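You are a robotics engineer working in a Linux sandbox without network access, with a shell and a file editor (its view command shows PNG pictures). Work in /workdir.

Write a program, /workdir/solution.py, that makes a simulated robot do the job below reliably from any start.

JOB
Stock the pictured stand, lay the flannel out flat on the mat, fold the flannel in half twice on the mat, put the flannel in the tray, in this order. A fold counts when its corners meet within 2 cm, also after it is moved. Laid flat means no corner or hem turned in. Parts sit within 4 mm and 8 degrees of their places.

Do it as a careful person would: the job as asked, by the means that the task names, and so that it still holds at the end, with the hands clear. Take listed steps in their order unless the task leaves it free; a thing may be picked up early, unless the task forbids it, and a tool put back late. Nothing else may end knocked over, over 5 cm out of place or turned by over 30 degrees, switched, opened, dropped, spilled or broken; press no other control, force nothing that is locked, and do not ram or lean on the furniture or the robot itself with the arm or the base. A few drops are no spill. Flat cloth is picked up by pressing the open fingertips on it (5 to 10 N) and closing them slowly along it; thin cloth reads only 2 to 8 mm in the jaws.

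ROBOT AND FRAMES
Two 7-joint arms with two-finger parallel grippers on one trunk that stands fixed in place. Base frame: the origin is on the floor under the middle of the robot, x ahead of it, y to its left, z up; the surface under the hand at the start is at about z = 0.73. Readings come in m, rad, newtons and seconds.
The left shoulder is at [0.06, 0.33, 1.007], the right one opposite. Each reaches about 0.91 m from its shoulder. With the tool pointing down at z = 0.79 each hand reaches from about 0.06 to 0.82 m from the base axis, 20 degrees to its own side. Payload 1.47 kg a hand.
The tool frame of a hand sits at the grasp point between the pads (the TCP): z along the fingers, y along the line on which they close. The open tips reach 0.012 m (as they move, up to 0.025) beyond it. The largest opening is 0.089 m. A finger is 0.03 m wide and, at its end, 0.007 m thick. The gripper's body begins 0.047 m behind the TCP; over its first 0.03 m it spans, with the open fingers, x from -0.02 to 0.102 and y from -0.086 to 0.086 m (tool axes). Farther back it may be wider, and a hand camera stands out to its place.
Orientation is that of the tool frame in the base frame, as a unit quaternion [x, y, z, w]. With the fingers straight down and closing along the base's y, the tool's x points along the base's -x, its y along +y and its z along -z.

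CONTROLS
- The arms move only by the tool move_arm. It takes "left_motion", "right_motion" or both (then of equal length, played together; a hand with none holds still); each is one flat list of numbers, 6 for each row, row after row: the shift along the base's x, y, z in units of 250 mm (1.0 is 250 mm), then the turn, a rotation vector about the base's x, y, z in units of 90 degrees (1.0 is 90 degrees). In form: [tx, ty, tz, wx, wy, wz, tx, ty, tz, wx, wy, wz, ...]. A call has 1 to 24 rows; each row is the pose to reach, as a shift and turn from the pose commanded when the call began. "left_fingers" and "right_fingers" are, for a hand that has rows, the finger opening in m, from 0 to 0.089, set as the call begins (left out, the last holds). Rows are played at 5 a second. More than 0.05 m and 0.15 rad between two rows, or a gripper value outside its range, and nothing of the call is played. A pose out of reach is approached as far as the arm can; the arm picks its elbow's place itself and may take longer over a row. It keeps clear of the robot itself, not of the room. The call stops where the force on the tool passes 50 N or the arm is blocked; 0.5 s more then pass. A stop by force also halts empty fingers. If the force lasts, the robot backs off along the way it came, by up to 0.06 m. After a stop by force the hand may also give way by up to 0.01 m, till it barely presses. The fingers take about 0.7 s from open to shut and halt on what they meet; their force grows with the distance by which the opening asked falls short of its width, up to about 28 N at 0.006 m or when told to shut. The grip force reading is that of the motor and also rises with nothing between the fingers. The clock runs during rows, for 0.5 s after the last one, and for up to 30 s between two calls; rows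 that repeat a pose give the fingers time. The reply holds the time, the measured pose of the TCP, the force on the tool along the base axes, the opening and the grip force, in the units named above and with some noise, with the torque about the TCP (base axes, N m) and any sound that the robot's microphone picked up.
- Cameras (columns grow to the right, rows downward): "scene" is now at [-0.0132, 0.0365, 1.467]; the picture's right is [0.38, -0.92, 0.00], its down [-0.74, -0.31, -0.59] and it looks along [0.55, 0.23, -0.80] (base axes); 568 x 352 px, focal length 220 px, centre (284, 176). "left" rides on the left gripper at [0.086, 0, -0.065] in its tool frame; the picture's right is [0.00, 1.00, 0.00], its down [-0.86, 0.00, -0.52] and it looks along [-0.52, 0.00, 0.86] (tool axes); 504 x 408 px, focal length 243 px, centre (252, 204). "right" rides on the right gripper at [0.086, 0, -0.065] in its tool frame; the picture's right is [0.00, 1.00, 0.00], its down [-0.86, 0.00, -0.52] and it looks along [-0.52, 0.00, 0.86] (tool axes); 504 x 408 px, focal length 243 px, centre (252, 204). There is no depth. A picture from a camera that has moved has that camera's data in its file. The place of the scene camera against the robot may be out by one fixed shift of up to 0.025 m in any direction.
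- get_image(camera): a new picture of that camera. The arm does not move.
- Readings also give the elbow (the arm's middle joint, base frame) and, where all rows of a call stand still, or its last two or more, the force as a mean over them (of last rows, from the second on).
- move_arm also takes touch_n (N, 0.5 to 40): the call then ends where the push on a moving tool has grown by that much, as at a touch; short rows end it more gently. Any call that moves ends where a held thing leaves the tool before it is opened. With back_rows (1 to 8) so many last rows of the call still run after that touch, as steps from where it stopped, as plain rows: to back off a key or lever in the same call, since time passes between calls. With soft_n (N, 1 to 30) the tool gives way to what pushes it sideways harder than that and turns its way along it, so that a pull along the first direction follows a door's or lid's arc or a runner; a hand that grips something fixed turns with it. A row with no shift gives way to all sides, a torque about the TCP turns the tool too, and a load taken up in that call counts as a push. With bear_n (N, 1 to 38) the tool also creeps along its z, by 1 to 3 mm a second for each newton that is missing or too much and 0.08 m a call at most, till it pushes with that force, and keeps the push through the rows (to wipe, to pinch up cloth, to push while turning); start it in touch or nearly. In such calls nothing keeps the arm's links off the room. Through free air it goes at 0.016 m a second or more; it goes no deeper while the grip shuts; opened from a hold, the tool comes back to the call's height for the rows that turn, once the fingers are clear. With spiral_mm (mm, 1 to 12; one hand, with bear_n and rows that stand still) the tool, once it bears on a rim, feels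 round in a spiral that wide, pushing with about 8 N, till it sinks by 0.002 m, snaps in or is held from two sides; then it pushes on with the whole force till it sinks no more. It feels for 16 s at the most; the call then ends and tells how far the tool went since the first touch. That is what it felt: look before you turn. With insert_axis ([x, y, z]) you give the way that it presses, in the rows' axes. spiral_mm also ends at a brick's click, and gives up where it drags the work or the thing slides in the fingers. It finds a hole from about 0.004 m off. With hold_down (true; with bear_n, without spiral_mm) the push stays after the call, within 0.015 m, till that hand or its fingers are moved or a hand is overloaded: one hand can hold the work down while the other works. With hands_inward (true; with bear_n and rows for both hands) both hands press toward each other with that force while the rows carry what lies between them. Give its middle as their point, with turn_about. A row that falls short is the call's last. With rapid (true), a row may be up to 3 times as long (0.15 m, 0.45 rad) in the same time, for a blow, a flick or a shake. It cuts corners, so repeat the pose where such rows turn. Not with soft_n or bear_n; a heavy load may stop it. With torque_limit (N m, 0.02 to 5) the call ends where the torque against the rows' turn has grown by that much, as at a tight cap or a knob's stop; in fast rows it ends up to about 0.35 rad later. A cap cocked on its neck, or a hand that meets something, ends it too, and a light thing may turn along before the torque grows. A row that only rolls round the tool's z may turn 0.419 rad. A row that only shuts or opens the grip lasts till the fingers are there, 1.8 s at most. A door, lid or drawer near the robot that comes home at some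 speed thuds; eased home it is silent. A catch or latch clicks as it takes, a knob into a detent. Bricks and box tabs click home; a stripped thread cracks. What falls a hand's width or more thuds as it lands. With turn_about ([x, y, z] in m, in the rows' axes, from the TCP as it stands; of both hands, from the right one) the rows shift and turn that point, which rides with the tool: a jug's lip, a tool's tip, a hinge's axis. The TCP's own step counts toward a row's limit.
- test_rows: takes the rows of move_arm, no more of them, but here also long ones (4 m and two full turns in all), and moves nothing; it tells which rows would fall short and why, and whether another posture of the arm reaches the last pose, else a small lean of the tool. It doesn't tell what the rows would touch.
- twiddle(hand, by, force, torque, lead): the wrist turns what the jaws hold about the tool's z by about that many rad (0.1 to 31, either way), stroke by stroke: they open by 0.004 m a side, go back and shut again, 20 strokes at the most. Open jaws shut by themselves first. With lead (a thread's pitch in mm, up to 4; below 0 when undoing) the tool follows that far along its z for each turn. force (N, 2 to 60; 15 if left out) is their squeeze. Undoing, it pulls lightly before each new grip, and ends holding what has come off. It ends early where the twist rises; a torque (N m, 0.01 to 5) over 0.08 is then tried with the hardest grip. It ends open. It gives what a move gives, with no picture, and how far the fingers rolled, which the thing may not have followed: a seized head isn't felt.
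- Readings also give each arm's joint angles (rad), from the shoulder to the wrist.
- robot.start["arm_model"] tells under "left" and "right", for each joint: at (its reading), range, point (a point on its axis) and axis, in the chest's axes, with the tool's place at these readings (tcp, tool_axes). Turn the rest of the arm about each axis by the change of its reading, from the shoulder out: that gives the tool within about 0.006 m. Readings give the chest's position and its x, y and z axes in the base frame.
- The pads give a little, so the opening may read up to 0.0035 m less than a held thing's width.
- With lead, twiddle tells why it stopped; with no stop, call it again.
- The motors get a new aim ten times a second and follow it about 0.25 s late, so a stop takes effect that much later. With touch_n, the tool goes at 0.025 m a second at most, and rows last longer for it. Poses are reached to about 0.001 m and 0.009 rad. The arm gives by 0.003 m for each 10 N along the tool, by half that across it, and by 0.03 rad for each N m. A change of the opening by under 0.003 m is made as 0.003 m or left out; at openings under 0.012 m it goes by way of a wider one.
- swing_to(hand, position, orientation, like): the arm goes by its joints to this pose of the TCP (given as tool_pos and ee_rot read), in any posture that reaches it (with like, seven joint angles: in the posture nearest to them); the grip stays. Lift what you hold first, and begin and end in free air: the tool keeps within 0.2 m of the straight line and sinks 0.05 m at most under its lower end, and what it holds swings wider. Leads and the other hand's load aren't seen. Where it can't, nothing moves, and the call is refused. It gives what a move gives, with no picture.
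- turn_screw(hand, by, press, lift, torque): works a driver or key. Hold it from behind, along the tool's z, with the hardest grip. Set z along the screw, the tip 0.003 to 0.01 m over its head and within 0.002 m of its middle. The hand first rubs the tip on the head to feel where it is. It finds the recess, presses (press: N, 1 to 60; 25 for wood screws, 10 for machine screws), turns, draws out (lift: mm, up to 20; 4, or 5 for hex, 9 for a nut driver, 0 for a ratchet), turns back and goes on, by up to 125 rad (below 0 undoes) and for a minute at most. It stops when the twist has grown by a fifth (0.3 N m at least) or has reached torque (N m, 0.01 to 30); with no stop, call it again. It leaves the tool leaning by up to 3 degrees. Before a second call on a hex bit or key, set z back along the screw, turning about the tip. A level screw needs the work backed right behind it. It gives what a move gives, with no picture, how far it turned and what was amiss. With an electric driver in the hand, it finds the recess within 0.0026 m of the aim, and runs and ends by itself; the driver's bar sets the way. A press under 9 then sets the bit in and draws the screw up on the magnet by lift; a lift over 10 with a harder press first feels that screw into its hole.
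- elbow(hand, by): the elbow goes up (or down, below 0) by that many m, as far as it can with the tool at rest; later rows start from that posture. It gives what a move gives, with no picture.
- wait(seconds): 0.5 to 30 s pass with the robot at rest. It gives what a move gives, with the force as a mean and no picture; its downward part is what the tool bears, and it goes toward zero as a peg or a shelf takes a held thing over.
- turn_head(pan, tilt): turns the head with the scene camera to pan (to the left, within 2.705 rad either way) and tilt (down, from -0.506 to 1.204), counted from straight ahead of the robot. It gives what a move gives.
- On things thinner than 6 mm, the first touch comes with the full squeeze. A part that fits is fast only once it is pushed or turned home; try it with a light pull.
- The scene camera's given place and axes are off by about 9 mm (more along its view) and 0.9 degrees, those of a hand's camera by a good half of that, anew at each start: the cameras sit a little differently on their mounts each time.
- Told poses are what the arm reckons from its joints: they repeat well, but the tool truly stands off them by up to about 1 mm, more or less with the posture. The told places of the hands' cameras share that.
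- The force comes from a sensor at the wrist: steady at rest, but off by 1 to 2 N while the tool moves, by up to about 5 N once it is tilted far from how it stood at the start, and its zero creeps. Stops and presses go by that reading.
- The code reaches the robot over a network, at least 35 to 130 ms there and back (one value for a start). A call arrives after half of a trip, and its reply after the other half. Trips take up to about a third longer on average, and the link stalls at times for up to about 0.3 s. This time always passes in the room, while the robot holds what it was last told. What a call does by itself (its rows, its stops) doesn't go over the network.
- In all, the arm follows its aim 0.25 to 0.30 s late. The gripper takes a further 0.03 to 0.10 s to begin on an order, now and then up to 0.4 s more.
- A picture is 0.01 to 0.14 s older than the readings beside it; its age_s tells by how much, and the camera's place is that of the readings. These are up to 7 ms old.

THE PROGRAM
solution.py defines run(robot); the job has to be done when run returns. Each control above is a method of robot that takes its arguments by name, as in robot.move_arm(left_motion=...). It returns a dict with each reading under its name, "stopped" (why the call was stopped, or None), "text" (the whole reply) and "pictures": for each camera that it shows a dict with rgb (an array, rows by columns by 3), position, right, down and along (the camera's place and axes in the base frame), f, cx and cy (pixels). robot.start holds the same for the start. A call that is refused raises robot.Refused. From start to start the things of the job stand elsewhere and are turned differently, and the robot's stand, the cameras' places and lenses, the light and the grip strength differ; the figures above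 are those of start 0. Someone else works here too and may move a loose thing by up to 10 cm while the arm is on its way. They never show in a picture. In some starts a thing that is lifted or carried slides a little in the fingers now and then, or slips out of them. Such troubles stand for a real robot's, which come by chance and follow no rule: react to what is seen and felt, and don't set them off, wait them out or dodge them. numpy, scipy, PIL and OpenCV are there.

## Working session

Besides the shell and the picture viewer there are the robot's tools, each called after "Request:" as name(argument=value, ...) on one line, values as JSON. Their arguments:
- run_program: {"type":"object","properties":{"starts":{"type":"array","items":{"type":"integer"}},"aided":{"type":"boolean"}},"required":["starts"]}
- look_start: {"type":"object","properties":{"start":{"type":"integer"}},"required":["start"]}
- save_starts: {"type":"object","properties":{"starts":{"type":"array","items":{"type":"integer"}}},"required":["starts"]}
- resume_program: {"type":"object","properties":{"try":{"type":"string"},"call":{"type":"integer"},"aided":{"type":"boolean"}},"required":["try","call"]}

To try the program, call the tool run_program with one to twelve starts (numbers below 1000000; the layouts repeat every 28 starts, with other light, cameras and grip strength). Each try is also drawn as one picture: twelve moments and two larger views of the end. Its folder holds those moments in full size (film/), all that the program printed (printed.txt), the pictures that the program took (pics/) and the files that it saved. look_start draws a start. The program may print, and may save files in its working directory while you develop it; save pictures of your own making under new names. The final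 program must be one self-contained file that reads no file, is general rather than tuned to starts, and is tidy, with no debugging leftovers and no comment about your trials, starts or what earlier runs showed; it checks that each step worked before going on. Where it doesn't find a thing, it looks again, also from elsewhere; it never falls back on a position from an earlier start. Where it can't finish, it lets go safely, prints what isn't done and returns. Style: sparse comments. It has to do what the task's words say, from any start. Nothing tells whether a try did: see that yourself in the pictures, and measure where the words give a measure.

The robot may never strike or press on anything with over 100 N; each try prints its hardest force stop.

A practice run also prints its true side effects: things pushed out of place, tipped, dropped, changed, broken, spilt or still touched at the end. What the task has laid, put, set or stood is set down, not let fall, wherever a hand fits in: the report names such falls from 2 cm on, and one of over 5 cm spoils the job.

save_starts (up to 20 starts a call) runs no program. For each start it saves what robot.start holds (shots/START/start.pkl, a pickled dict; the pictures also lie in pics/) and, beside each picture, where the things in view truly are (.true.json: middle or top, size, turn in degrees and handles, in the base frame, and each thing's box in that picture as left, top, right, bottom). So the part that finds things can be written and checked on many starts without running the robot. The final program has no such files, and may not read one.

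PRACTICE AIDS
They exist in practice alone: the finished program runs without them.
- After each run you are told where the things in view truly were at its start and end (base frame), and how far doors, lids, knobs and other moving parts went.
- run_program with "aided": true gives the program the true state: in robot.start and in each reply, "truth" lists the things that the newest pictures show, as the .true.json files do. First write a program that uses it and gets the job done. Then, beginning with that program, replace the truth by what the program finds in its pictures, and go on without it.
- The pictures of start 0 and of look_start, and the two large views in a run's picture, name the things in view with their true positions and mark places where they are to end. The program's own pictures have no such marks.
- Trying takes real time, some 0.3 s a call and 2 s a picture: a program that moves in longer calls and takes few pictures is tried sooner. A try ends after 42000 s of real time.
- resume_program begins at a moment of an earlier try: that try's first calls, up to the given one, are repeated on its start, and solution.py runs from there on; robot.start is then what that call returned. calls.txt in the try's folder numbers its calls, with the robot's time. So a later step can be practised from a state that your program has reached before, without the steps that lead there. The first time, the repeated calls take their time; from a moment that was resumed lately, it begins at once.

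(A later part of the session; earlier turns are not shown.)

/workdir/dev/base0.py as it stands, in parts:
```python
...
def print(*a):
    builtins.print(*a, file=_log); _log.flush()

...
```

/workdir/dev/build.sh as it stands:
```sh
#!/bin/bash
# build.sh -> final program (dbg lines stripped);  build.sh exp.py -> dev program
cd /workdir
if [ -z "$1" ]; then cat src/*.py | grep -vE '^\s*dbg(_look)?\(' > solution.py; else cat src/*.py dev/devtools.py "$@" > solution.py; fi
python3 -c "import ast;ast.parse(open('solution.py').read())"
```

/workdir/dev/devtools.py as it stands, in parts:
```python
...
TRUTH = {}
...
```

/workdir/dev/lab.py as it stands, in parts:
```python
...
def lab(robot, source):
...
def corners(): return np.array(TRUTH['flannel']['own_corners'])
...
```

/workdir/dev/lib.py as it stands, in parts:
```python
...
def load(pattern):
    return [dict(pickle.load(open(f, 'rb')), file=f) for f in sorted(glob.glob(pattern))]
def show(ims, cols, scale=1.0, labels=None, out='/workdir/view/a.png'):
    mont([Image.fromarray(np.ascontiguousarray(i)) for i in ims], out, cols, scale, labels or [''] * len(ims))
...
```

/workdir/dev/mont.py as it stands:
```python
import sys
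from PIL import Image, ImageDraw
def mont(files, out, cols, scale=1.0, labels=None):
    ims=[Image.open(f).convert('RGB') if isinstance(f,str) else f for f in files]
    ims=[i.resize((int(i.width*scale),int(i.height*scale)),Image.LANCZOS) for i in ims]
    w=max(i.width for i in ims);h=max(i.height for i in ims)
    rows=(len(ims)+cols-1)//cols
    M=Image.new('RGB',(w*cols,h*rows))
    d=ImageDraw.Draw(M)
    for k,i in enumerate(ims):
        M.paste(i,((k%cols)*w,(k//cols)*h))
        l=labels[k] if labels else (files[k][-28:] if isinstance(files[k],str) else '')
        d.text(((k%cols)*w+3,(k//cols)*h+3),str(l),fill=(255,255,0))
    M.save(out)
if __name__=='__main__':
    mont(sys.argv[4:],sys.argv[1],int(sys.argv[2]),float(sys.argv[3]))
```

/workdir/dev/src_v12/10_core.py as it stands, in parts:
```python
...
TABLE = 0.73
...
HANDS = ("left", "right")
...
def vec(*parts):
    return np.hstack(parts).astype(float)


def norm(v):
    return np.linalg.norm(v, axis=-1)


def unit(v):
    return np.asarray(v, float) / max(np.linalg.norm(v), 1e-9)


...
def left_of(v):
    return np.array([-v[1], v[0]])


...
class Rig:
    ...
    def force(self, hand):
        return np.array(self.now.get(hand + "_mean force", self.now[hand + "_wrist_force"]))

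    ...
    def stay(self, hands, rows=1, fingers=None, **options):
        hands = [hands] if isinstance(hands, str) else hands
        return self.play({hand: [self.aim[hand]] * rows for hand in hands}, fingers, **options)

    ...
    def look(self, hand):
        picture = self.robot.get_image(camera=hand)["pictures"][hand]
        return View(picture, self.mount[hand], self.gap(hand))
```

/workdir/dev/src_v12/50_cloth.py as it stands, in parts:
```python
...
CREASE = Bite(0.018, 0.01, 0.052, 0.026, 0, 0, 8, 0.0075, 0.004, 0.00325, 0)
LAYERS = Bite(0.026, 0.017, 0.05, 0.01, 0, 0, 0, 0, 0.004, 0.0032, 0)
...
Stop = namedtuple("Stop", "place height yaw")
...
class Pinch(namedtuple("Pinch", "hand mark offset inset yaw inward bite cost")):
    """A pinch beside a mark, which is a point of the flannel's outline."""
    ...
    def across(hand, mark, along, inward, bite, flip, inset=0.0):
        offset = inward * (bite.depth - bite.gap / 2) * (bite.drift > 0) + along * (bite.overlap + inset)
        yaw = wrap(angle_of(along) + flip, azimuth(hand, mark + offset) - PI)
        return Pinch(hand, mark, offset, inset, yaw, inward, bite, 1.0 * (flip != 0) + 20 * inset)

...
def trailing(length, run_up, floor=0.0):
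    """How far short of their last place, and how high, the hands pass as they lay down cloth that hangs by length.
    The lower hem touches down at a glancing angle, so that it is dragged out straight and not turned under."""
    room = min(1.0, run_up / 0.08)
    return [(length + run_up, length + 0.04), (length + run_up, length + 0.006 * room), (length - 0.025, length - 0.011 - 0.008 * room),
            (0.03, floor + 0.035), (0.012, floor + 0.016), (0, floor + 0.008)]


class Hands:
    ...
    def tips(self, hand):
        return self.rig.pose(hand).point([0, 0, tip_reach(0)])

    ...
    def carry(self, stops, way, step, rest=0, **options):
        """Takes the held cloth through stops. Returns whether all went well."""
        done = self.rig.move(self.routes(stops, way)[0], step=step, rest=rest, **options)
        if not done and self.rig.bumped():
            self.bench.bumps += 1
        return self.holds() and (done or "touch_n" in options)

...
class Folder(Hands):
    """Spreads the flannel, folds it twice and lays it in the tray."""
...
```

```bash
cd /workdir; sed -n 252,272p src/50_cloth.py; cat dev/lib.py; cat dev/lab_p1.py; sed -n 335,385p runs/072_start507/trace.txt | cut -c1-260; cat runs/072_start507/printed.txt
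```

```text
    def drag(self, hand, stop, way):
        """Draws held cloth along the table, or well above the tray's rim where that is near."""
        start = stop._replace(place=self.tips(hand)[:2], yaw=self.rig.aim[hand].yaw)
        stops = [end._replace(height=0.06) for end in (start, stop)] if self.near_tray([start.place, stop.place]) else [stop]
        return self.carry({hand: stops}, way, 0.018, rest=1)

    def release(self, way, sweep=0.0):
        """Opens the hands and lifts them; with a sweep, the rear fingers first stroke the pinched hem flat."""
        rig, hands = self.rig, sorted(self.holding)
        ends = {hand: Stop(self.tips(hand)[:2], self.tips(hand)[2] - TABLE, rig.aim[hand].yaw) for hand in hands}
        middle = np.mean([end.place for end in ends.values()], 0)
        rig.stay(hands, 2, fingers=0.028)
        self.holding = {}
        strokes = [([(0.005, 0), (0.5 * sweep, -0.004), (sweep, -0.004)], 0.006)] if sweep else []
        for path, step in strokes + [([(sweep + 0.004, 0.012), (sweep + 0.012, 0.05)], 0.014)]:
            self.carry({hand: [Stop(end.place + way * ahead + 0.16 * min(ahead, sweep) * unit(end.place - middle), end.height + up, end.yaw)
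                               for ahead, up in path] for hand, end in ends.items()}, way, step, rest=1)

    def let_go(self):
        """Sets down whatever cloth the hands still hold; what hangs from them is trailed over the mat toward the robot."""
"""Loads src/*.py into this namespace for offline work."""
import glob, pickle, sys, time
for _f in sorted(glob.glob('/workdir/src/*.py')):
    exec(compile(open(_f).read(), _f, 'exec'))
np.set_printoptions(precision=4, suppress=True, linewidth=200)
from PIL import Image
sys.path.insert(0, '/workdir/dev')
from mont import mont
def load(pattern):
    return [dict(pickle.load(open(f, 'rb')), file=f) for f in sorted(glob.glob(pattern))]
def show(ims, cols, scale=1.0, labels=None, out='/workdir/view/a.png'):
    mont([Image.fromarray(np.ascontiguousarray(i)) for i in ims], out, cols, scale, labels or [''] * len(ims))
NAMES = {'stand': 'polishing stand', 'tin': 'wax tin', 'lid': 'wax tin lid', 'block': 'buffing block', 'rouge': 'rouge bar', 'board': 'polishing board'}
def overlay(view, things, half=60, zoom=3, centre=None, ):
    c = view.project(things[0].p if centre is None else centre).round()
    im = cv2.resize(cv2.getRectSubPix(view.rgb, (2 * half + 1, 2 * half + 1), tuple(c)), None, fx=zoom, fy=zoom, interpolation=cv2.INTER_CUBIC)
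    for t in things:
        for q in t.edges_in(view)[1]:
            q = (q - c + half + .5) * zoom - .5
            cv2.circle(im, (int(round(q[0] * 8)), int(round(q[1] * 8))), 8, (0, 255, 255), -1, cv2.LINE_AA, 3)
    return im
def tilt_deg(t): return np.degrees(np.arccos(np.clip(t.axis[2], -1, 1)))
def yaw_deg(t): return np.degrees(angle_of(t.rot.apply([1, 0, 0])))
def layout(s):
    import json
    T = {}
    for f in glob.glob('/workdir/shots/%d/**/*.true.json' % (s % 28), recursive=True):
        t = json.load(open(f)); t = t if isinstance(t, list) else t.get('things', t)
        T.update({x['name']: x for x in t})
    return T
def against_truth(t): return ""
import re
def mount_of(run):
    t = open(run + '/log.txt').read()
    return [np.array(eval(x)) for x in re.findall(r"array\((\[[^]]*\])\)", t[t.index('wall'):].split('\n')[0])]
def views_of(run, pattern):
    m = mount_of(run); out = []
    for p in load(run + '/' + pattern):
        h = 'right' if '_right_' in p['file'] else 'left'
        v = View(p, m[h == 'right'], p['state'][h + '_finger_gap']); v.truth = p['truth']; v.state = p['state']; v.file = p['file']
        v.pose = Pose.of(p['state'][h + '_tool_pos'], Rot.from_quat(p['state'][h + '_ee_rot']), 0); out.append(v)
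    return out
def true_thing(shape, truth):
    t = truth[NAMES[shape.name]]
    return Thing(shape, t['centre'], turned(np.radians(t['yaw']))), t['tilt']
def cloth_truth(): return ''
def corner_truth(p): return ''
def dbg(*a): pass
def dbg_look(*a): pass

def setup(robot, source, marks, order, base, overlap):
    rig, bench = lab(robot, source); f = Folder(bench); bench.lowest = TABLE + 0.13
    a = unit(marks[1] - marks[0])
    pair = {'left': Pinch.across('left', marks[0], a, left_of(a), CREASE, 0)._replace(yaw=rig.aim['left'].yaw),
            'right': Pinch.across('right', marks[1], -a, left_of(a), LAYERS._replace(overlap=overlap), 0)._replace(yaw=rig.aim['right'].yaw)}
    return f, pair, Ridge(f, pair['left'], pair['right'], {'c': np.array(base) / 1000 + [0, 0, .73], 'order': order})
def hang(f, pair, r):
    f.holding = dict(pair); spot = f.spot(PI, SIDE / 2, SIDE / 2, 0.11)
    f.carry({hand: stops[:1] for hand, stops in f.moving(pair, spot).items()}, spot.way, 0.022, rest=3)
    def dbghigh(): f.rig.look('right')
    dbghigh()
    c = corners()[r.base['order']]; e = np.round((c - f.tips('right')) * 1000).astype(int)
    builtins.print(' | '.join(r.said), '\nHANG', -e[:, 2], 'dy', e[:, 1], 's=%.1f' % ((e[0, 2] + e[3, 2] - e[1, 2] - e[2, 2]) / 2), 'F', f.rig.force('right'))
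def plain(r):
    r.enter(0.085); end = r.span - 0.015
    r.both(r.R(end, 0.039, 0.33), r.L(0.085, 0)); r.note('slid')
    r.both(r.R(end, 0.016, 0.33), r.L(0.062, 0), step=0.005); r.shut()
def pitched(r):
    r.enter(0.085); end = r.span - 0.015
    r.both(r.R(end, 0.039, 0.33), r.L(0.085, 0.15)); r.note('slid')
    r.both(r.R(end, 0.016, 0.33), r.L(0.07, 0.3), step=0.005); r.shut()
def inch(r, lift=0.0):
    r.enter(0.085); end = r.span - 0.015
    for d, z in ((0.066, 0.054), (0.09, 0.046)):
        r.both(r.R(d, z, 0.42), r.L(0.085, 0.1)); r.shut('st')
        if lift: r.both(r.R(d, z + lift, 0.42), r.L(0.085, 0.1))
        r.rig.stay('right', 3, fingers=0.012)
    r.both(r.R(end, 0.039, 0.33), r.L(0.085, 0)); r.note('slid')
    r.both(r.R(end, 0.016, 0.33), r.L(0.062, 0), step=0.005); r.shut()
def ratchet(r):
    plain(r); end = r.span - 0.015
    r.both(r.R(end, 0.045, 0.33), r.L(0.075, 0))
    r.rig.stay('right', 3, fingers=0.012); r.note('open')
    r.both(r.R(end, 0.025, 0.33), r.L(0.075, 0), step=0.005); r.shut()
def low(H, z, push, lean, pitch):
    def how(r):
        r.enter(H); end = r.span - 0.013
        r.both(r.R(end, z, lean), r.L(H, pitch / 2)); r.note('slid')
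        r.both(r.R(end, z - push, lean), r.L(H - push, pitch), step=0.005); r.shut()
    return how
def regather(r):
    r.enter(0.075); end = r.span - 0.013
    r.both(r.R(end, 0.033, 0.3), r.L(0.075, 0.15)); r.note('slid')
    r.rig.stay('right', 2, fingers=0.034)
    r.both(r.R(end, 0.008, 0.2), r.L(0.048, 0.2), step=0.005); r.note('wide')
    r.rig.stay('right', 2, fingers=0.018); r.note('narrow'); r.shut()
PLAN = {67: (low(0.058, 0.024, 0.016, 0.26, 0.25), 0.02), 68: (regather, 0.02), 69: (low(0.046, 0.018, 0.012, 0.2, 0.25), 0.02)}
def run(robot):
    how, overlap = PLAN[RUN]
    f, pair, r = setup(robot, '062_start462', np.array([[0.429, 0.3635], [0.4277, 0.1963]]), [2, 1, 0, 3], [[259, 215, 1], [593, 205, 1], [593, 194, 8], [259, 205, 1]], overlap)
    how(r); hang(f, pair, r)
335 close<take_together<take_both move_arm t=528.1 {'left_fingers': 0.0} | l [0.416, 0.2493, 0.7603] F[-0.46, 0.4, -0.59] g0.0045/23.9 J[-0.2, 0.1, 0.4, 2.6, -0.1, 0.4, 1.9] 
336 close<take_together<take_both move_arm t=529.6 {} | l [0.4159, 0.249, 0.7803] F[-0.5, 0.1, -0.3] g0.0045/24.0 J[-0.2, 0.0, 0.4, 2.6, -0.0, 0.5, 1.8] 
337 take_layers<take_both<take_up move_arm t=531.2 {'right_fingers': 0.05} | r [0.4156, 0.1562, 0.8643] F[0.9, -0.9, 0.4] g0.0495/0.0 J[0.0, 0.6, 0.9, 2.0, -0.2, 0.4, 2.5] 
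338 take_layers<take_both<take_up move_arm t=533.7 {} | l [0.4161, 0.2528, 0.8405] F[-0.5, 0.5, -0.6] g0.0045/23.6 J[-0.2, -0.2, 0.4, 2.6, 0.3, 0.7, 1.5] 
339 take_layers<take_both<take_up move_arm t=535.9 {} | r [0.4152, 0.1885, 0.8114] F[0.6, -0.8, 0.5] g0.0495/0.1 J[0.2, 0.7, 0.7, 1.9, -0.3, 0.3, 2.6] 
340 take_layers<take_both<take_up move_arm t=542.0 {'right_fingers': 0.01} | r [0.4151, 0.1884, 0.8114] F[0.68, -0.63, 0.52] g0.0093/0.6 J[0.2, 0.7, 0.7, 1.9, -0.3, 0.3, 2.6] 
341 take_layers<take_both<take_up move_arm t=545.1 {} | l [0.4155, 0.2488, 0.8403] F[-0.4, 0.29, -0.82] g0.0045/23.5 J[-0.2, -0.2, 0.5, 2.6, 0.1, 0.7, 1.7] | r [0.4147, 0.1134, 0.7931] F[0.4, -0.35, 0.5] g0.0093/0.0 J[0.1, 0.6, 0.7, 2.1, -0.4, 0.4, 2.6] 
342 take_layers<take_both<take_up move_arm t=547.1 {} | l [0.4159, 0.2484, 0.8174] F[-0.54, 0.25, -0.43] g0.0045/23.9 J[-0.2, -0.1, 0.5, 2.6, 0.1, 0.6, 1.7] | r [0.4143, 0.1142, 0.7706] F[0.53, -0.51, 0.61] g0.0093/0.1 J[0.2, 0.6, 0.7, 2.1, -0.4, 0.3, 2.6] 
343 take_layers<take_both<take_up move_arm t=548.2 {'right_fingers': 0.0} | r [0.4144, 0.1142, 0.7706] F[0.37, -0.53, 0.41] g0.0048/14.7 J[0.2, 0.6, 0.7, 2.1, -0.4, 0.4, 2.6] 
344 dbgshut<dbg_look<dbg_look get_image right 
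345 carry<take_up<second_fold move_arm t=552.5 {} | l [0.5839, 0.2308, 0.9449] F[-0.5, 0.1, -1.0] g0.0045/23.7 J[-0.2, 0.2, 0.4, 1.8, -0.1, 1.1, 1.8] | r [0.5838, 0.0904, 0.9365] F[0.1, -0.3, 0.1] g0.0048/15.1 J[0.4, 0.9, 0.6, 1.0, -0.4, 1.4, 2.4] 
346 dbghigh<dbg_look<dbg_look get_image right 
347 carry<lay_down<second_fold move_arm t=554.3 {} | l [0.5826, 0.2308, 0.9113] F[-0.19, 0.05, -0.92] g0.0045/23.6 J[-0.2, 0.3, 0.4, 1.9, -0.1, 1.0, 1.9] | r [0.5834, 0.0904, 0.903] F[0.03, -0.22, -0.12] g0.0048/14.4 J[0.4, 0.9, 0.6, 1.1, -0.4, 1.3, 2.4] 
348 carry<lay_down<second_fold move_arm t=558.2 {} | l [0.3247, 0.2306, 0.7656] F[-0.3, 0.3, 0.0] g0.0045/23.7 J[-0.2, -0.2, 0.6, 2.9, 0.2, 0.4, 1.8] | r [0.3339, 0.0919, 0.769] F[1.6, 0.2, 6.6] g0.0051/15.4 J[0.4, 0.5, 0.6, 2.1, -0.5, 0.7, 2.9] 
349 release<lay_down<second_fold move_arm t=560.5 {'left_fingers': 0.028, 'right_fingers': 0.028} | l [0.3244, 0.2315, 0.7658] F[-0.34, 0.23, -0.43] g0.0285/0.0 J[-0.2, -0.2, 0.6, 2.9, 0.2, 0.4, 1.8] | r [0.3339, 0.0919, 0.7702] F[0.1, -0.38, 0.48] g0.0279/0.1
350 carry<release<lay_down move_arm t=562.1 {} | l [0.3131, 0.23, 0.8151] F[-0.6, 0.3, -0.7] g0.0285/0.1 J[-0.1, -0.4, 0.5, 2.9, 0.4, 0.6, 1.7] | r [0.3202, 0.0907, 0.8148] F[0.0, -0.4, 0.1] g0.0279/0.0 J[0.3, 0.4, 0.7, 2.1, -0.4, 0.8, 2.9] 
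351 can_play<travel<park test_rows  ['every row is in reach']
352 travel<park<run move_arm t=567.8 {} | r [0.3288, -0.1488, 0.9418] F[-0.1, -0.2, 0.2] g0.0279/0.2 J[0.2, -0.5, 0.3, 2.6, 0.2, 1.1, -0.8] 
353 travel<park<run move_arm t=569.5 {} | r [0.3298, -0.1695, 0.9494] F[0.06, -0.29, 0.08] g0.0279/0.1 J[0.3, -0.5, 0.2, 2.6, 0.1, 1.1, -1.1] 
354 can_play<travel<view_of test_rows  ['every row is in reach']
355 travel<view_of<run move_arm t=571.9 {'left_fingers': 0.089} | l [0.3899, 0.1178, 0.9309] F[-0.06, 0.11, -0.44] g0.0888/0.1 J[-0.2, -0.2, 0.8, 2.3, -0.0, 1.1, 2.2] 
356 view_of<run get_image left 
357 can_play<travel<park test_rows  ['every row is in reach']
358 travel<park<poise move_arm t=575.6 {} | l [0.3589, 0.5204, 0.9499] F[-0.22, 0.67, -0.54] g0.0888/0.0 J[-0.4, -0.4, -0.1, 2.5, -0.1, 1.1, 0.8] 
359 can_play<travel<hover test_rows  ['every row is in reach']
360 travel<hover<poise move_arm t=581.6 {'right_fingers': 0.0} | r [0.3036, 0.069, 0.8673] F[0.0, -0.2, 0.0] g0.0/19.6 J[0.0, 0.2, 1.0, 2.2, -0.3, 0.8, 2.6] 
361 travel<hover<poise move_arm t=583.2 {} | r [0.3013, 0.0898, 0.8154] F[0.23, 0.14, -0.27] g0.0/19.8 J[0.2, 0.4, 0.8, 2.2, -0.4, 0.8, 3.0] 
362 can_play<travel<hover test_rows  ['every row is in reach']
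363 travel<hover<poise move_arm t=586.9 {'left_fingers': 0.0} | l [0.3132, 0.2277, 0.8156] F[0.17, 0.03, -0.95] g0.0/15.1 J[-0.1, -0.4, 0.5, 2.9, 0.4, 0.7, 1.6] 
364 move_elbow<raise_elbow<hover elbow t=588.1 {'hand': 'left', 'by': 0.1} | l [0.3128, 0.2278, 0.8153] F[-0.2, 0.1, -0.4] g0.0/14.9 J[0.2, -0.4, 0.2, 2.9, 0.2, 0.6, 1.8] ['left hand out of reach, approached as far as the arm can: row 1']
365 poise<press_crease<run get_image left 
366 poise<press_crease<run get_image right 
367 press_crease<run move_arm t=590.1 {} | l [0.3126, 0.2286, 0.7775] F[-0.3, 0.4, -0.2] g0.0/14.7 J[0.2, -0.2, 0.3, 2.9, 0.2, 0.4, 1.8] | r [0.3013, 0.09, 0.7777] F[0.2, -0.3, 0.3] g0.0/19.7 J[0.4, 0.4, 0.7, 2.2, -0.4, 0.7, 3.0] 
368 press_crease<run move_arm t=593.0 {'bear_n': 4} | l [0.2984, 0.229, 0.7581] F[0.0, 0.05, -0.52] g0.0/14.9 J[0.2, -0.2, 0.3, 3.0, 0.2, 0.3, 1.8] | r [0.2874, 0.0911, 0.7611] F[0.26, -0.37, 0.34] g0.0/19.1 J[0.4, 0.5, 0.6, 2.2, -0.5, 0.6, 3.1] 
369 dbgstroke<dbg_look<dbg_look get_image right 
370 press_crease<run move_arm t=594.8 {} | l [0.298, 0.2294, 0.8077] F[-0.3, 0.4, -0.7] g0.0/14.8 J[0.2, -0.4, 0.3, 3.0, 0.2, 0.6, 1.8] | r [0.2874, 0.0909, 0.8107] F[0.2, -0.6, 0.0] g0.0/19.8 J[0.4, 0.3, 0.6, 2.2, -0.3, 0.7, 2.9] 
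371 can_play<travel<park test_rows  ["right hand would fall short: row 23, 24 (row 23: the arm would meet the robot's body; short by 0.002 m and 1.326 rad; another posture of the arm reaches the last pose)"]
372 can_play<<genexpr><rise test_rows  ['every row is in reach']
373 rise<travel<park move_arm t=596.6 {} | r [0.2868, 0.0911, 0.9098] F[0.1, -0.4, 0.1] g0.0/19.9 J[0.4, 0.1, 0.7, 2.1, -0.1, 1.0, 2.8] 
374 swing<travel<park swing_to t=601.7 {'hand': 'right', 'position': [0.4, -0.1, 0.9299999999999999], 'orientation': [0.7173560908995228, 0.6967067093471654, 0.0, 0.0], 'like': [0.5947592574833528, 0.0, 0.0, 1.8, 0.0, 1.3, -0.9468333961064404]} | r [0.4003, -0
375 swing<travel<park move_arm t=602.7 {} | r [0.4002, -0.0999, 0.93] F[0.24, -0.45, 0.2] g0.0/19.4 J[0.6, -0.2, -0.0, 2.3, -0.0, 1.0, -0.9] 
376 can_play<travel<park test_rows  ['every row is in reach']
377 travel<park<run move_arm t=604.9 {} | r [0.33, -0.17, 0.9501] F[0.12, -0.68, 0.14] g0.0/20.0 J[0.6, -0.5, -0.1, 2.6, -0.0, 1.1, -1.0] 
378 can_play<travel<view_of test_rows  ['every row is in reach']
379 travel<view_of<run move_arm t=607.6 {'left_fingers': 0.089} | l [0.3844, 0.1146, 0.9313] F[-0.16, 0.05, -0.31] g0.0888/0.1 J[0.1, -0.2, 0.5, 2.3, -0.1, 1.1, 2.2] 
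380 view_of<run get_image left 
381 can_play<travel<view_of test_rows  ['every row is in reach']
382 travel<view_of<find_tray move_arm t=610.5 {'right_fingers': 0.089} | r [0.3706, -0.1734, 0.9826] F[0.5, -0.53, 0.48] g0.0888/0.0 J[0.6, -0.5, -0.2, 2.5, 0.1, 1.1, -1.1] 
383 view_of<find_tray<stow get_image right 
384 can_play<travel<park test_rows  ['every row is in reach']
385 travel<park<poise move_arm t=614.6 {} | l [0.3597, 0.5208, 0.95] F[-0.5, 0.76, -0.38] g0.0888/0.1 J[-0.2, -0.4, -0.3, 2.5, -0.2, 1.1, 0.9] 
spare 0.0 body 0.142 press True
stocked t=216
flat 2.503 g2.1 g3.3 u85.5/s16.5/b15,13  2301 o0.80 z2,-16,1,6 >0 t=361
flat 2.101 g2.7 g2.7 u1.2/s0.0/b1,3 c4.5 c4.8  2103 o0.99 z5,10,10,4 >1 t=446
fold1 g2.4,2.4 172,341 f.974 P7,8 far1,-4 near2,-3 z7,1,1,8 >2 t=502
fold2 g4.5 g4.8 hang132,139,139,132 173,174 f.970 A14 x-1,0,-5,-13 y-2,0,-1,-1 z9,5,2,1 >3 t=572
press  170,178 f.978 A14 x-6,0,-5,-13 y-3,0,-1,-1 z9,5,2,1 >4 t=608
stow d36 g3.6,4.8 hang131,151,152,150 171,173 f.968 A20 x-15,0,-5,-9 y-12,0,-12,-9 z14,10,8,6 >5 t=672
end t=675
```

```bash
cd /workdir; cat > dev/s1.py <<'EOF'
exec(open('/workdir/dev/lib.py').read())
ims=[];labs=[]
for s in (507,513,519,526):
    ps=load('/workdir/runs/072_start%d/p*_poise.pkl'%s)
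    ps=[p for p in ps if p['by'][1]=='press_crease'] or ps[-2:]
    for p in ps[:2]:
        ims.append(p['rgb'][60:400,60:450]); labs.append('%d %s'%(s,p['file'].split('/')[-1][:10]))
show(ims,4,1.2,labs)
EOF
python3 dev/s1.py; grep -n "def lab" -A22 dev/lab_n1.py | head -60; ls dev | head -150
```

```text
base0.py
build.sh
corner_pics.py
corners.py
cu.py
curl.py
devtools.py
e70.py
eval_parts.py
exp_c1.py
exp_c10.py
exp_c2.py
exp_c3.py
exp_c4.py
exp_c5.py
exp_c6.py
exp_c7.py
exp_c8.py
exp_c9.py
exp_cloth.py
exp_l1.py
exp_l2.py
exp_l3.py
exp_l4.py
exp_l5.py
exp_l6.py
exp_l7.py
exp_l8.py
exp_l9.py
exp_s2.py
exp_stock.py
exp_survey.py
f1.py
f2.py
f2b.py
f2c.py
f2pics.py
f3.py
final_070.py
flats.py
flats2.py
hist.py
lab.py
lab_a.py
lab_b.py
lab_c.py
lab_m1.py
lab_m2.py
lab_m3.py
lab_m4.py
lab_m5.py
lab_m6.py
lab_m7.py
lab_m8.py
lab_n1.py
lab_p1.py
lab_q1.py
labpics.py
layers.py
lg.sh
lib.py
mont.py
nest.py
ortho.py
packs.py
pick.py
plan_pic.py
pm.py
q1.py
q2.py
q3.py
q4.py
q5.py
q6.py
r1.py
r2.py
r3.py
repinch.py
rooms.py
s1.py
shear.py
src_v1
src_v10
src_v11
src_v12
src_v2
src_v3
src_v4
src_v5
src_v5b
src_v6
src_v7
src_v8
src_v9
strip.py
sub.py
t_block.py
t_choose.py
t_cloth.py
t_elbow.py
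t_flip.py
t_flip2.py
t_mat.py
t_mock.py
t_mock10.py
t_mock6.py
t_mock7.py
t_mock8.py
t_mock9.py
t_plan.py
t_restow.py
t_ret.py
t_stand.py
tagpics.py
tops.py
tune.py
z2.sh
zoom.py
zt.py
```

View /workdir/view/a.png

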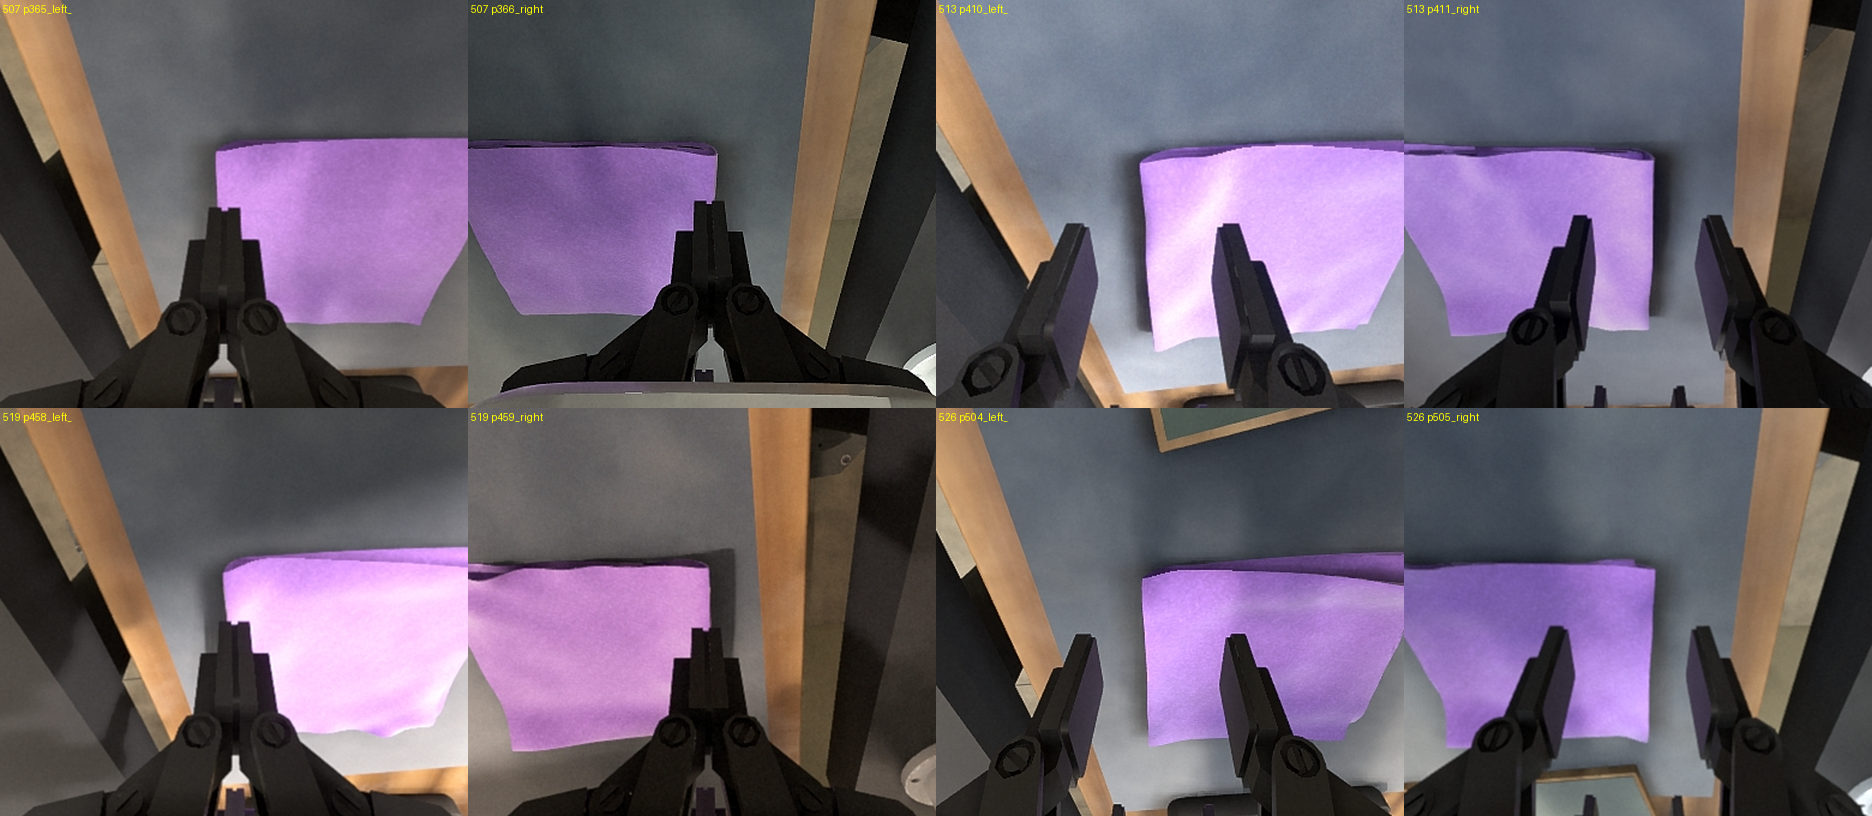

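```bash
cd /workdir; cat dev/lab.py; cat dev/lab_n1.py | head -60
```

```text
import re, glob
RUN = int(os.path.basename(os.getcwd())[:3])
def lab(robot, source):
    rig = Rig(Spy(robot)); bench = Bench(rig)
    t = open('/workdir/runs/%s/log.txt' % source).read()
    for h, x in zip(HANDS, re.findall(r"array\((\[[^]]*\])\)", t[t.index('wall'):].split('\n')[0])): rig.mount[h] = np.array(eval(x))
    T = {}
    for f in sorted(glob.glob('/workdir/runs/%s/p*.pkl' % source)): T.update(pickle.load(open(f, 'rb'))['truth'])
    def th(shape, t, dy=0): return Thing(shape, np.array(t.get('centre', t.get('top')), float), turned(np.radians(t['yaw'] + dy)))
    bench.note(th(MAT, T['mat'], 90)); bench.note(th(TRAY, T['tray'])); bench.note(th(LEAFLET, T['leaflet'], 90))
    bench.note(th(BOARD, T['polishing board'], 90)); bench.note(th(STAND, T['polishing stand']))
    bench.wall = bench[MAT].p[1] + 0.6
    print('wall', 0.6, rig.mount)
    return rig, bench
def corners(): return np.array(TRUTH['flannel']['own_corners'])
def snap(rig, tag, hands=HANDS):
    def call():
        for h in hands: rig.look(h)
    call.__code__ = call.__code__.replace(co_name='dbg' + tag)
    call()
    out = []
    for h in hands:
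        q = rig.pose(h); tips = q.point([0, 0, tip_reach(rig.gap(h))])
        out.append('%s %s F%.1f Mx%.2f g%.1f' % (h[0], np.round((tips - TABLE * UP) * 1000, 1), rig.force(h)[2], q.rot.inv().apply(rig.now[h + '_moment'])[0], rig.gap(h) * 1000))
    print('%-7s' % tag, 't%.0f' % rig.now['t'], ' | '.join(out), cloth_truth()[10:])
def shift(rig, v, hands=HANDS, **o):
    return rig.move({h: [rig.aim[h].moved(np.asarray(v, float))] for h in hands}, **o)
ORDER = [0, 3, 2, 1]
def setup(robot, source, order):
    rig, bench = lab(robot, source); f = Folder(bench)
    bench.lowest = TABLE + 0.13
    C, D = f.tips('left')[:2], f.tips('right')[:2]; a = unit(D - C)
    f.holding = {'left': Pinch.across('left', C, a, left_of(a), CREASE, 0)._replace(yaw=rig.aim['left'].yaw), 'right': Pinch.across('right', D, -a, left_of(a), LAYERS, 0)._replace(yaw=rig.aim['right'].yaw)}
    ORDER[:] = order
    return rig, bench, f
def note(f, tag, hands=('right',)):
    def call():
        for h in hands: f.rig.look(h)
    call.__code__ = call.__code__.replace(co_name='dbg' + tag)
    call()
    c = corners()[ORDER]; e = np.round((c - f.tips('right')) * 1000).astype(int); r = np.round((c - c[1]) * 1000).astype(int)
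    builtins.print('%-6s' % tag, 'tips z%.0f' % (1000 * (f.tips('right')[2] - TABLE)), 'F%.1f,%.1f' % (f.rig.force('left')[2], f.rig.force('right')[2]), 'dx', e[:, 0], 'dz', -e[:, 2], 'rel x', r[:, 0], 'y', r[:, 1], 'z', np.round((c[:, 2] - TABLE) * 1000).astype(int), 'A%.0f' % (1000 * max(norm(a - b) for a in c for b in c)))
def along(f, path, ys, x0, step=0.022, rest=1):
    f.carry({h: [Stop(vec(x0 + s, ys[h]), up, f.rig.aim[h].yaw) for s, up in path] for h in HANDS}, vec(-1, 0), step, rest=rest)
def run(robot):
    rig, bench, f = setup(robot, '060_start443', [0, 3, 2, 1])
    ys = {'left': .244, 'right': .103}; x0 = .312
    along(f, [(.13, .18), (.255, .18)], ys, x0); note(f, 'high')
    along(f, [(.255, .147)], ys, x0, rest=2); note(f, 'a')
    along(f, [(.19, .118)], ys, x0); note(f, 'b')
    along(f, [(.13, .085)], ys, x0); note(f, 'c')
    along(f, [(.07, .05)], ys, x0); note(f, 'd')
    along(f, [(.02, .026)], ys, x0); note(f, 'e')
    along(f, [(0, .018)], ys, x0); note(f, 'f')
    along(f, [(.03, .06), (.12, .18), (.255, .18)], ys, x0); note(f, 'high2')
    along(f, [(.255, .147)], ys, x0, rest=2)
    along(f, [(.116, .122), (.03, .037), (.012, .018), (0, .01)], ys, x0); note(f, 'down2')
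    f.release(vec(-1, 0)); note(f, 'free')
```

```bash
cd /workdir
grep -n "own" runs/072_start507/log.txt | tail -8
cat > dev/lab_r1.py <<'EOF'

ORDER = [2, 1, 0, 3]
def note(f, tag, hands=('right',)):
    def call():
        for h in hands: f.rig.look(h)
    call.__code__ = call.__code__.replace(co_name='dbg' + tag)
    call()
    c = corners()[ORDER]; e = np.round((c - f.tips('right')) * 1000).astype(int); r = np.round((c - c[1]) * 1000).astype(int)
    builtins.print('%-6s' % tag, 'z%.0f,%.0f' % tuple(1000 * (f.tips(h)[2] - TABLE) for h in HANDS), 'F%.1f,%.1f' % (f.rig.force('left')[2], f.rig.force('right')[2]), 'g%.1f,%.1f' % tuple(1000 * f.rig.gap(h) for h in HANDS),
                   'top', TRUTH['flannel']['top_z'], 'dx', e[:, 0], 'dz', -e[:, 2], 'rel x', r[:, 0], 'y', r[:, 1], 'z', np.round((c[:, 2] - TABLE) * 1000).astype(int), 'A%.0f' % (1000 * max(norm(a - b) for a in c for b in c)), flush=True)
def run(robot):
    rig, bench = lab(robot, '072_start507'); f = Folder(bench); bench.lowest = TABLE + 0.13
    C, D = f.tips('left')[:2], f.tips('right')[:2]; a = unit(D - C); way = vec(-1, 0)
    pair = {'left': Pinch.across('left', C, a, left_of(a), CREASE, 0)._replace(yaw=rig.aim['left'].yaw), 'right': Pinch.across('right', D, -a, left_of(a), LAYERS, 0)._replace(yaw=rig.aim['right'].yaw)}
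    f.holding = dict(pair)
    places = {h: f.tips(h)[:2] for h in HANDS}
    def along(path, step=0.022, rest=1):
        f.carry({h: [Stop(places[h] + [s, 0], up, pair[h].yaw) for s, up in path] for h in HANDS}, way, step, rest=rest)
    note(f, 'down', HANDS)
    for gap, z in ((0.028, 0.010), (0.028, 0.010), (0.034, 0.006)):
        rig.stay(HANDS, 2, fingers=0.028); f.holding = {}
        note(f, 'open', HANDS)
        along([(0, 0.06)], 0.014)
        rig.stay(HANDS, 6, fingers=0.06)
        note(f, 'free', HANDS)
        rig.stay(HANDS, 2, fingers=gap)
        along([(0, z)], 0.01, rest=2)
        note(f, 'over', HANDS)
        rig.stay(HANDS, 1, fingers=0); f.holding = dict(pair)
        note(f, 'shut', HANDS)
        L = 0.15
        along([(0.01, 0.04), (0.12, 0.19), (L + 0.11, 0.19)], rest=2); note(f, 'high')
        path = trailing(L, 0.11, 0.002)
        along(path[1:2], 0.02, rest=2); along(path[2:], 0.024); note(f, 'down', HANDS)
    rig.stay(HANDS, 2, fingers=0.028); f.holding = {}
    along([(0, 0.06)], 0.014); note(f, 'free', HANDS)
EOF
dev/build.sh dev/lab.py dev/lab_r1.py
```

```text
117:shut open 0.34 top 0.807 PAIRS 6 6 own 289,138,1 534,132,1 534,129,6 290,138,7 [array([0.4161, 0.2484, 0.792 ])] [0.0045]
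119:high open 0.06 top 0.943 ALL 47 own 577,74,42 582,75,42 608,74,49 561,74,49 [array([0.5839, 0.2308, 0.9194]), array([0.5837, 0.0905, 0.911 ])] [0.0045, 0.0048]
120:outline 0.260 uneven 247.9 [0.173  0.1738] open 0.27 top 0.747 ALL 14 own 458,67,2 463,68,5 462,66,9 450,67,1 fill 0.970 True
126:stroke open 0.27 top 0.745 ALL 14 own 458,67,2 463,68,5 457,65,9 450,67,1 [] []
128:outline 0.264 uneven 246.7 [0.1703 0.1776] open 0.27 top 0.745 ALL 14 own 458,67,2 463,68,5 457,65,9 450,67,1 fill 0.978 True
135:shut open 0.23 top 0.75 ALL 14 own 456,65,2 461,66,5 455,63,9 448,64,1 [] []
138:high open 0.06 top 0.941 ALL 43 own 538,-227,38 535,-212,39 561,-229,59 523,-222,40 [array([ 0.5388, -0.0811,  0.9197]), array([ 0.5332, -0.2235,  0.9196])] [0.0036, 0.0048]
140:outline 0.255 uneven 249.6 [0.171  0.1729] open 0.27 top 0.753 ALL 20 own 448,-223,8 453,-211,10 438,-223,14 444,-220,6 fill 0.968 True
```

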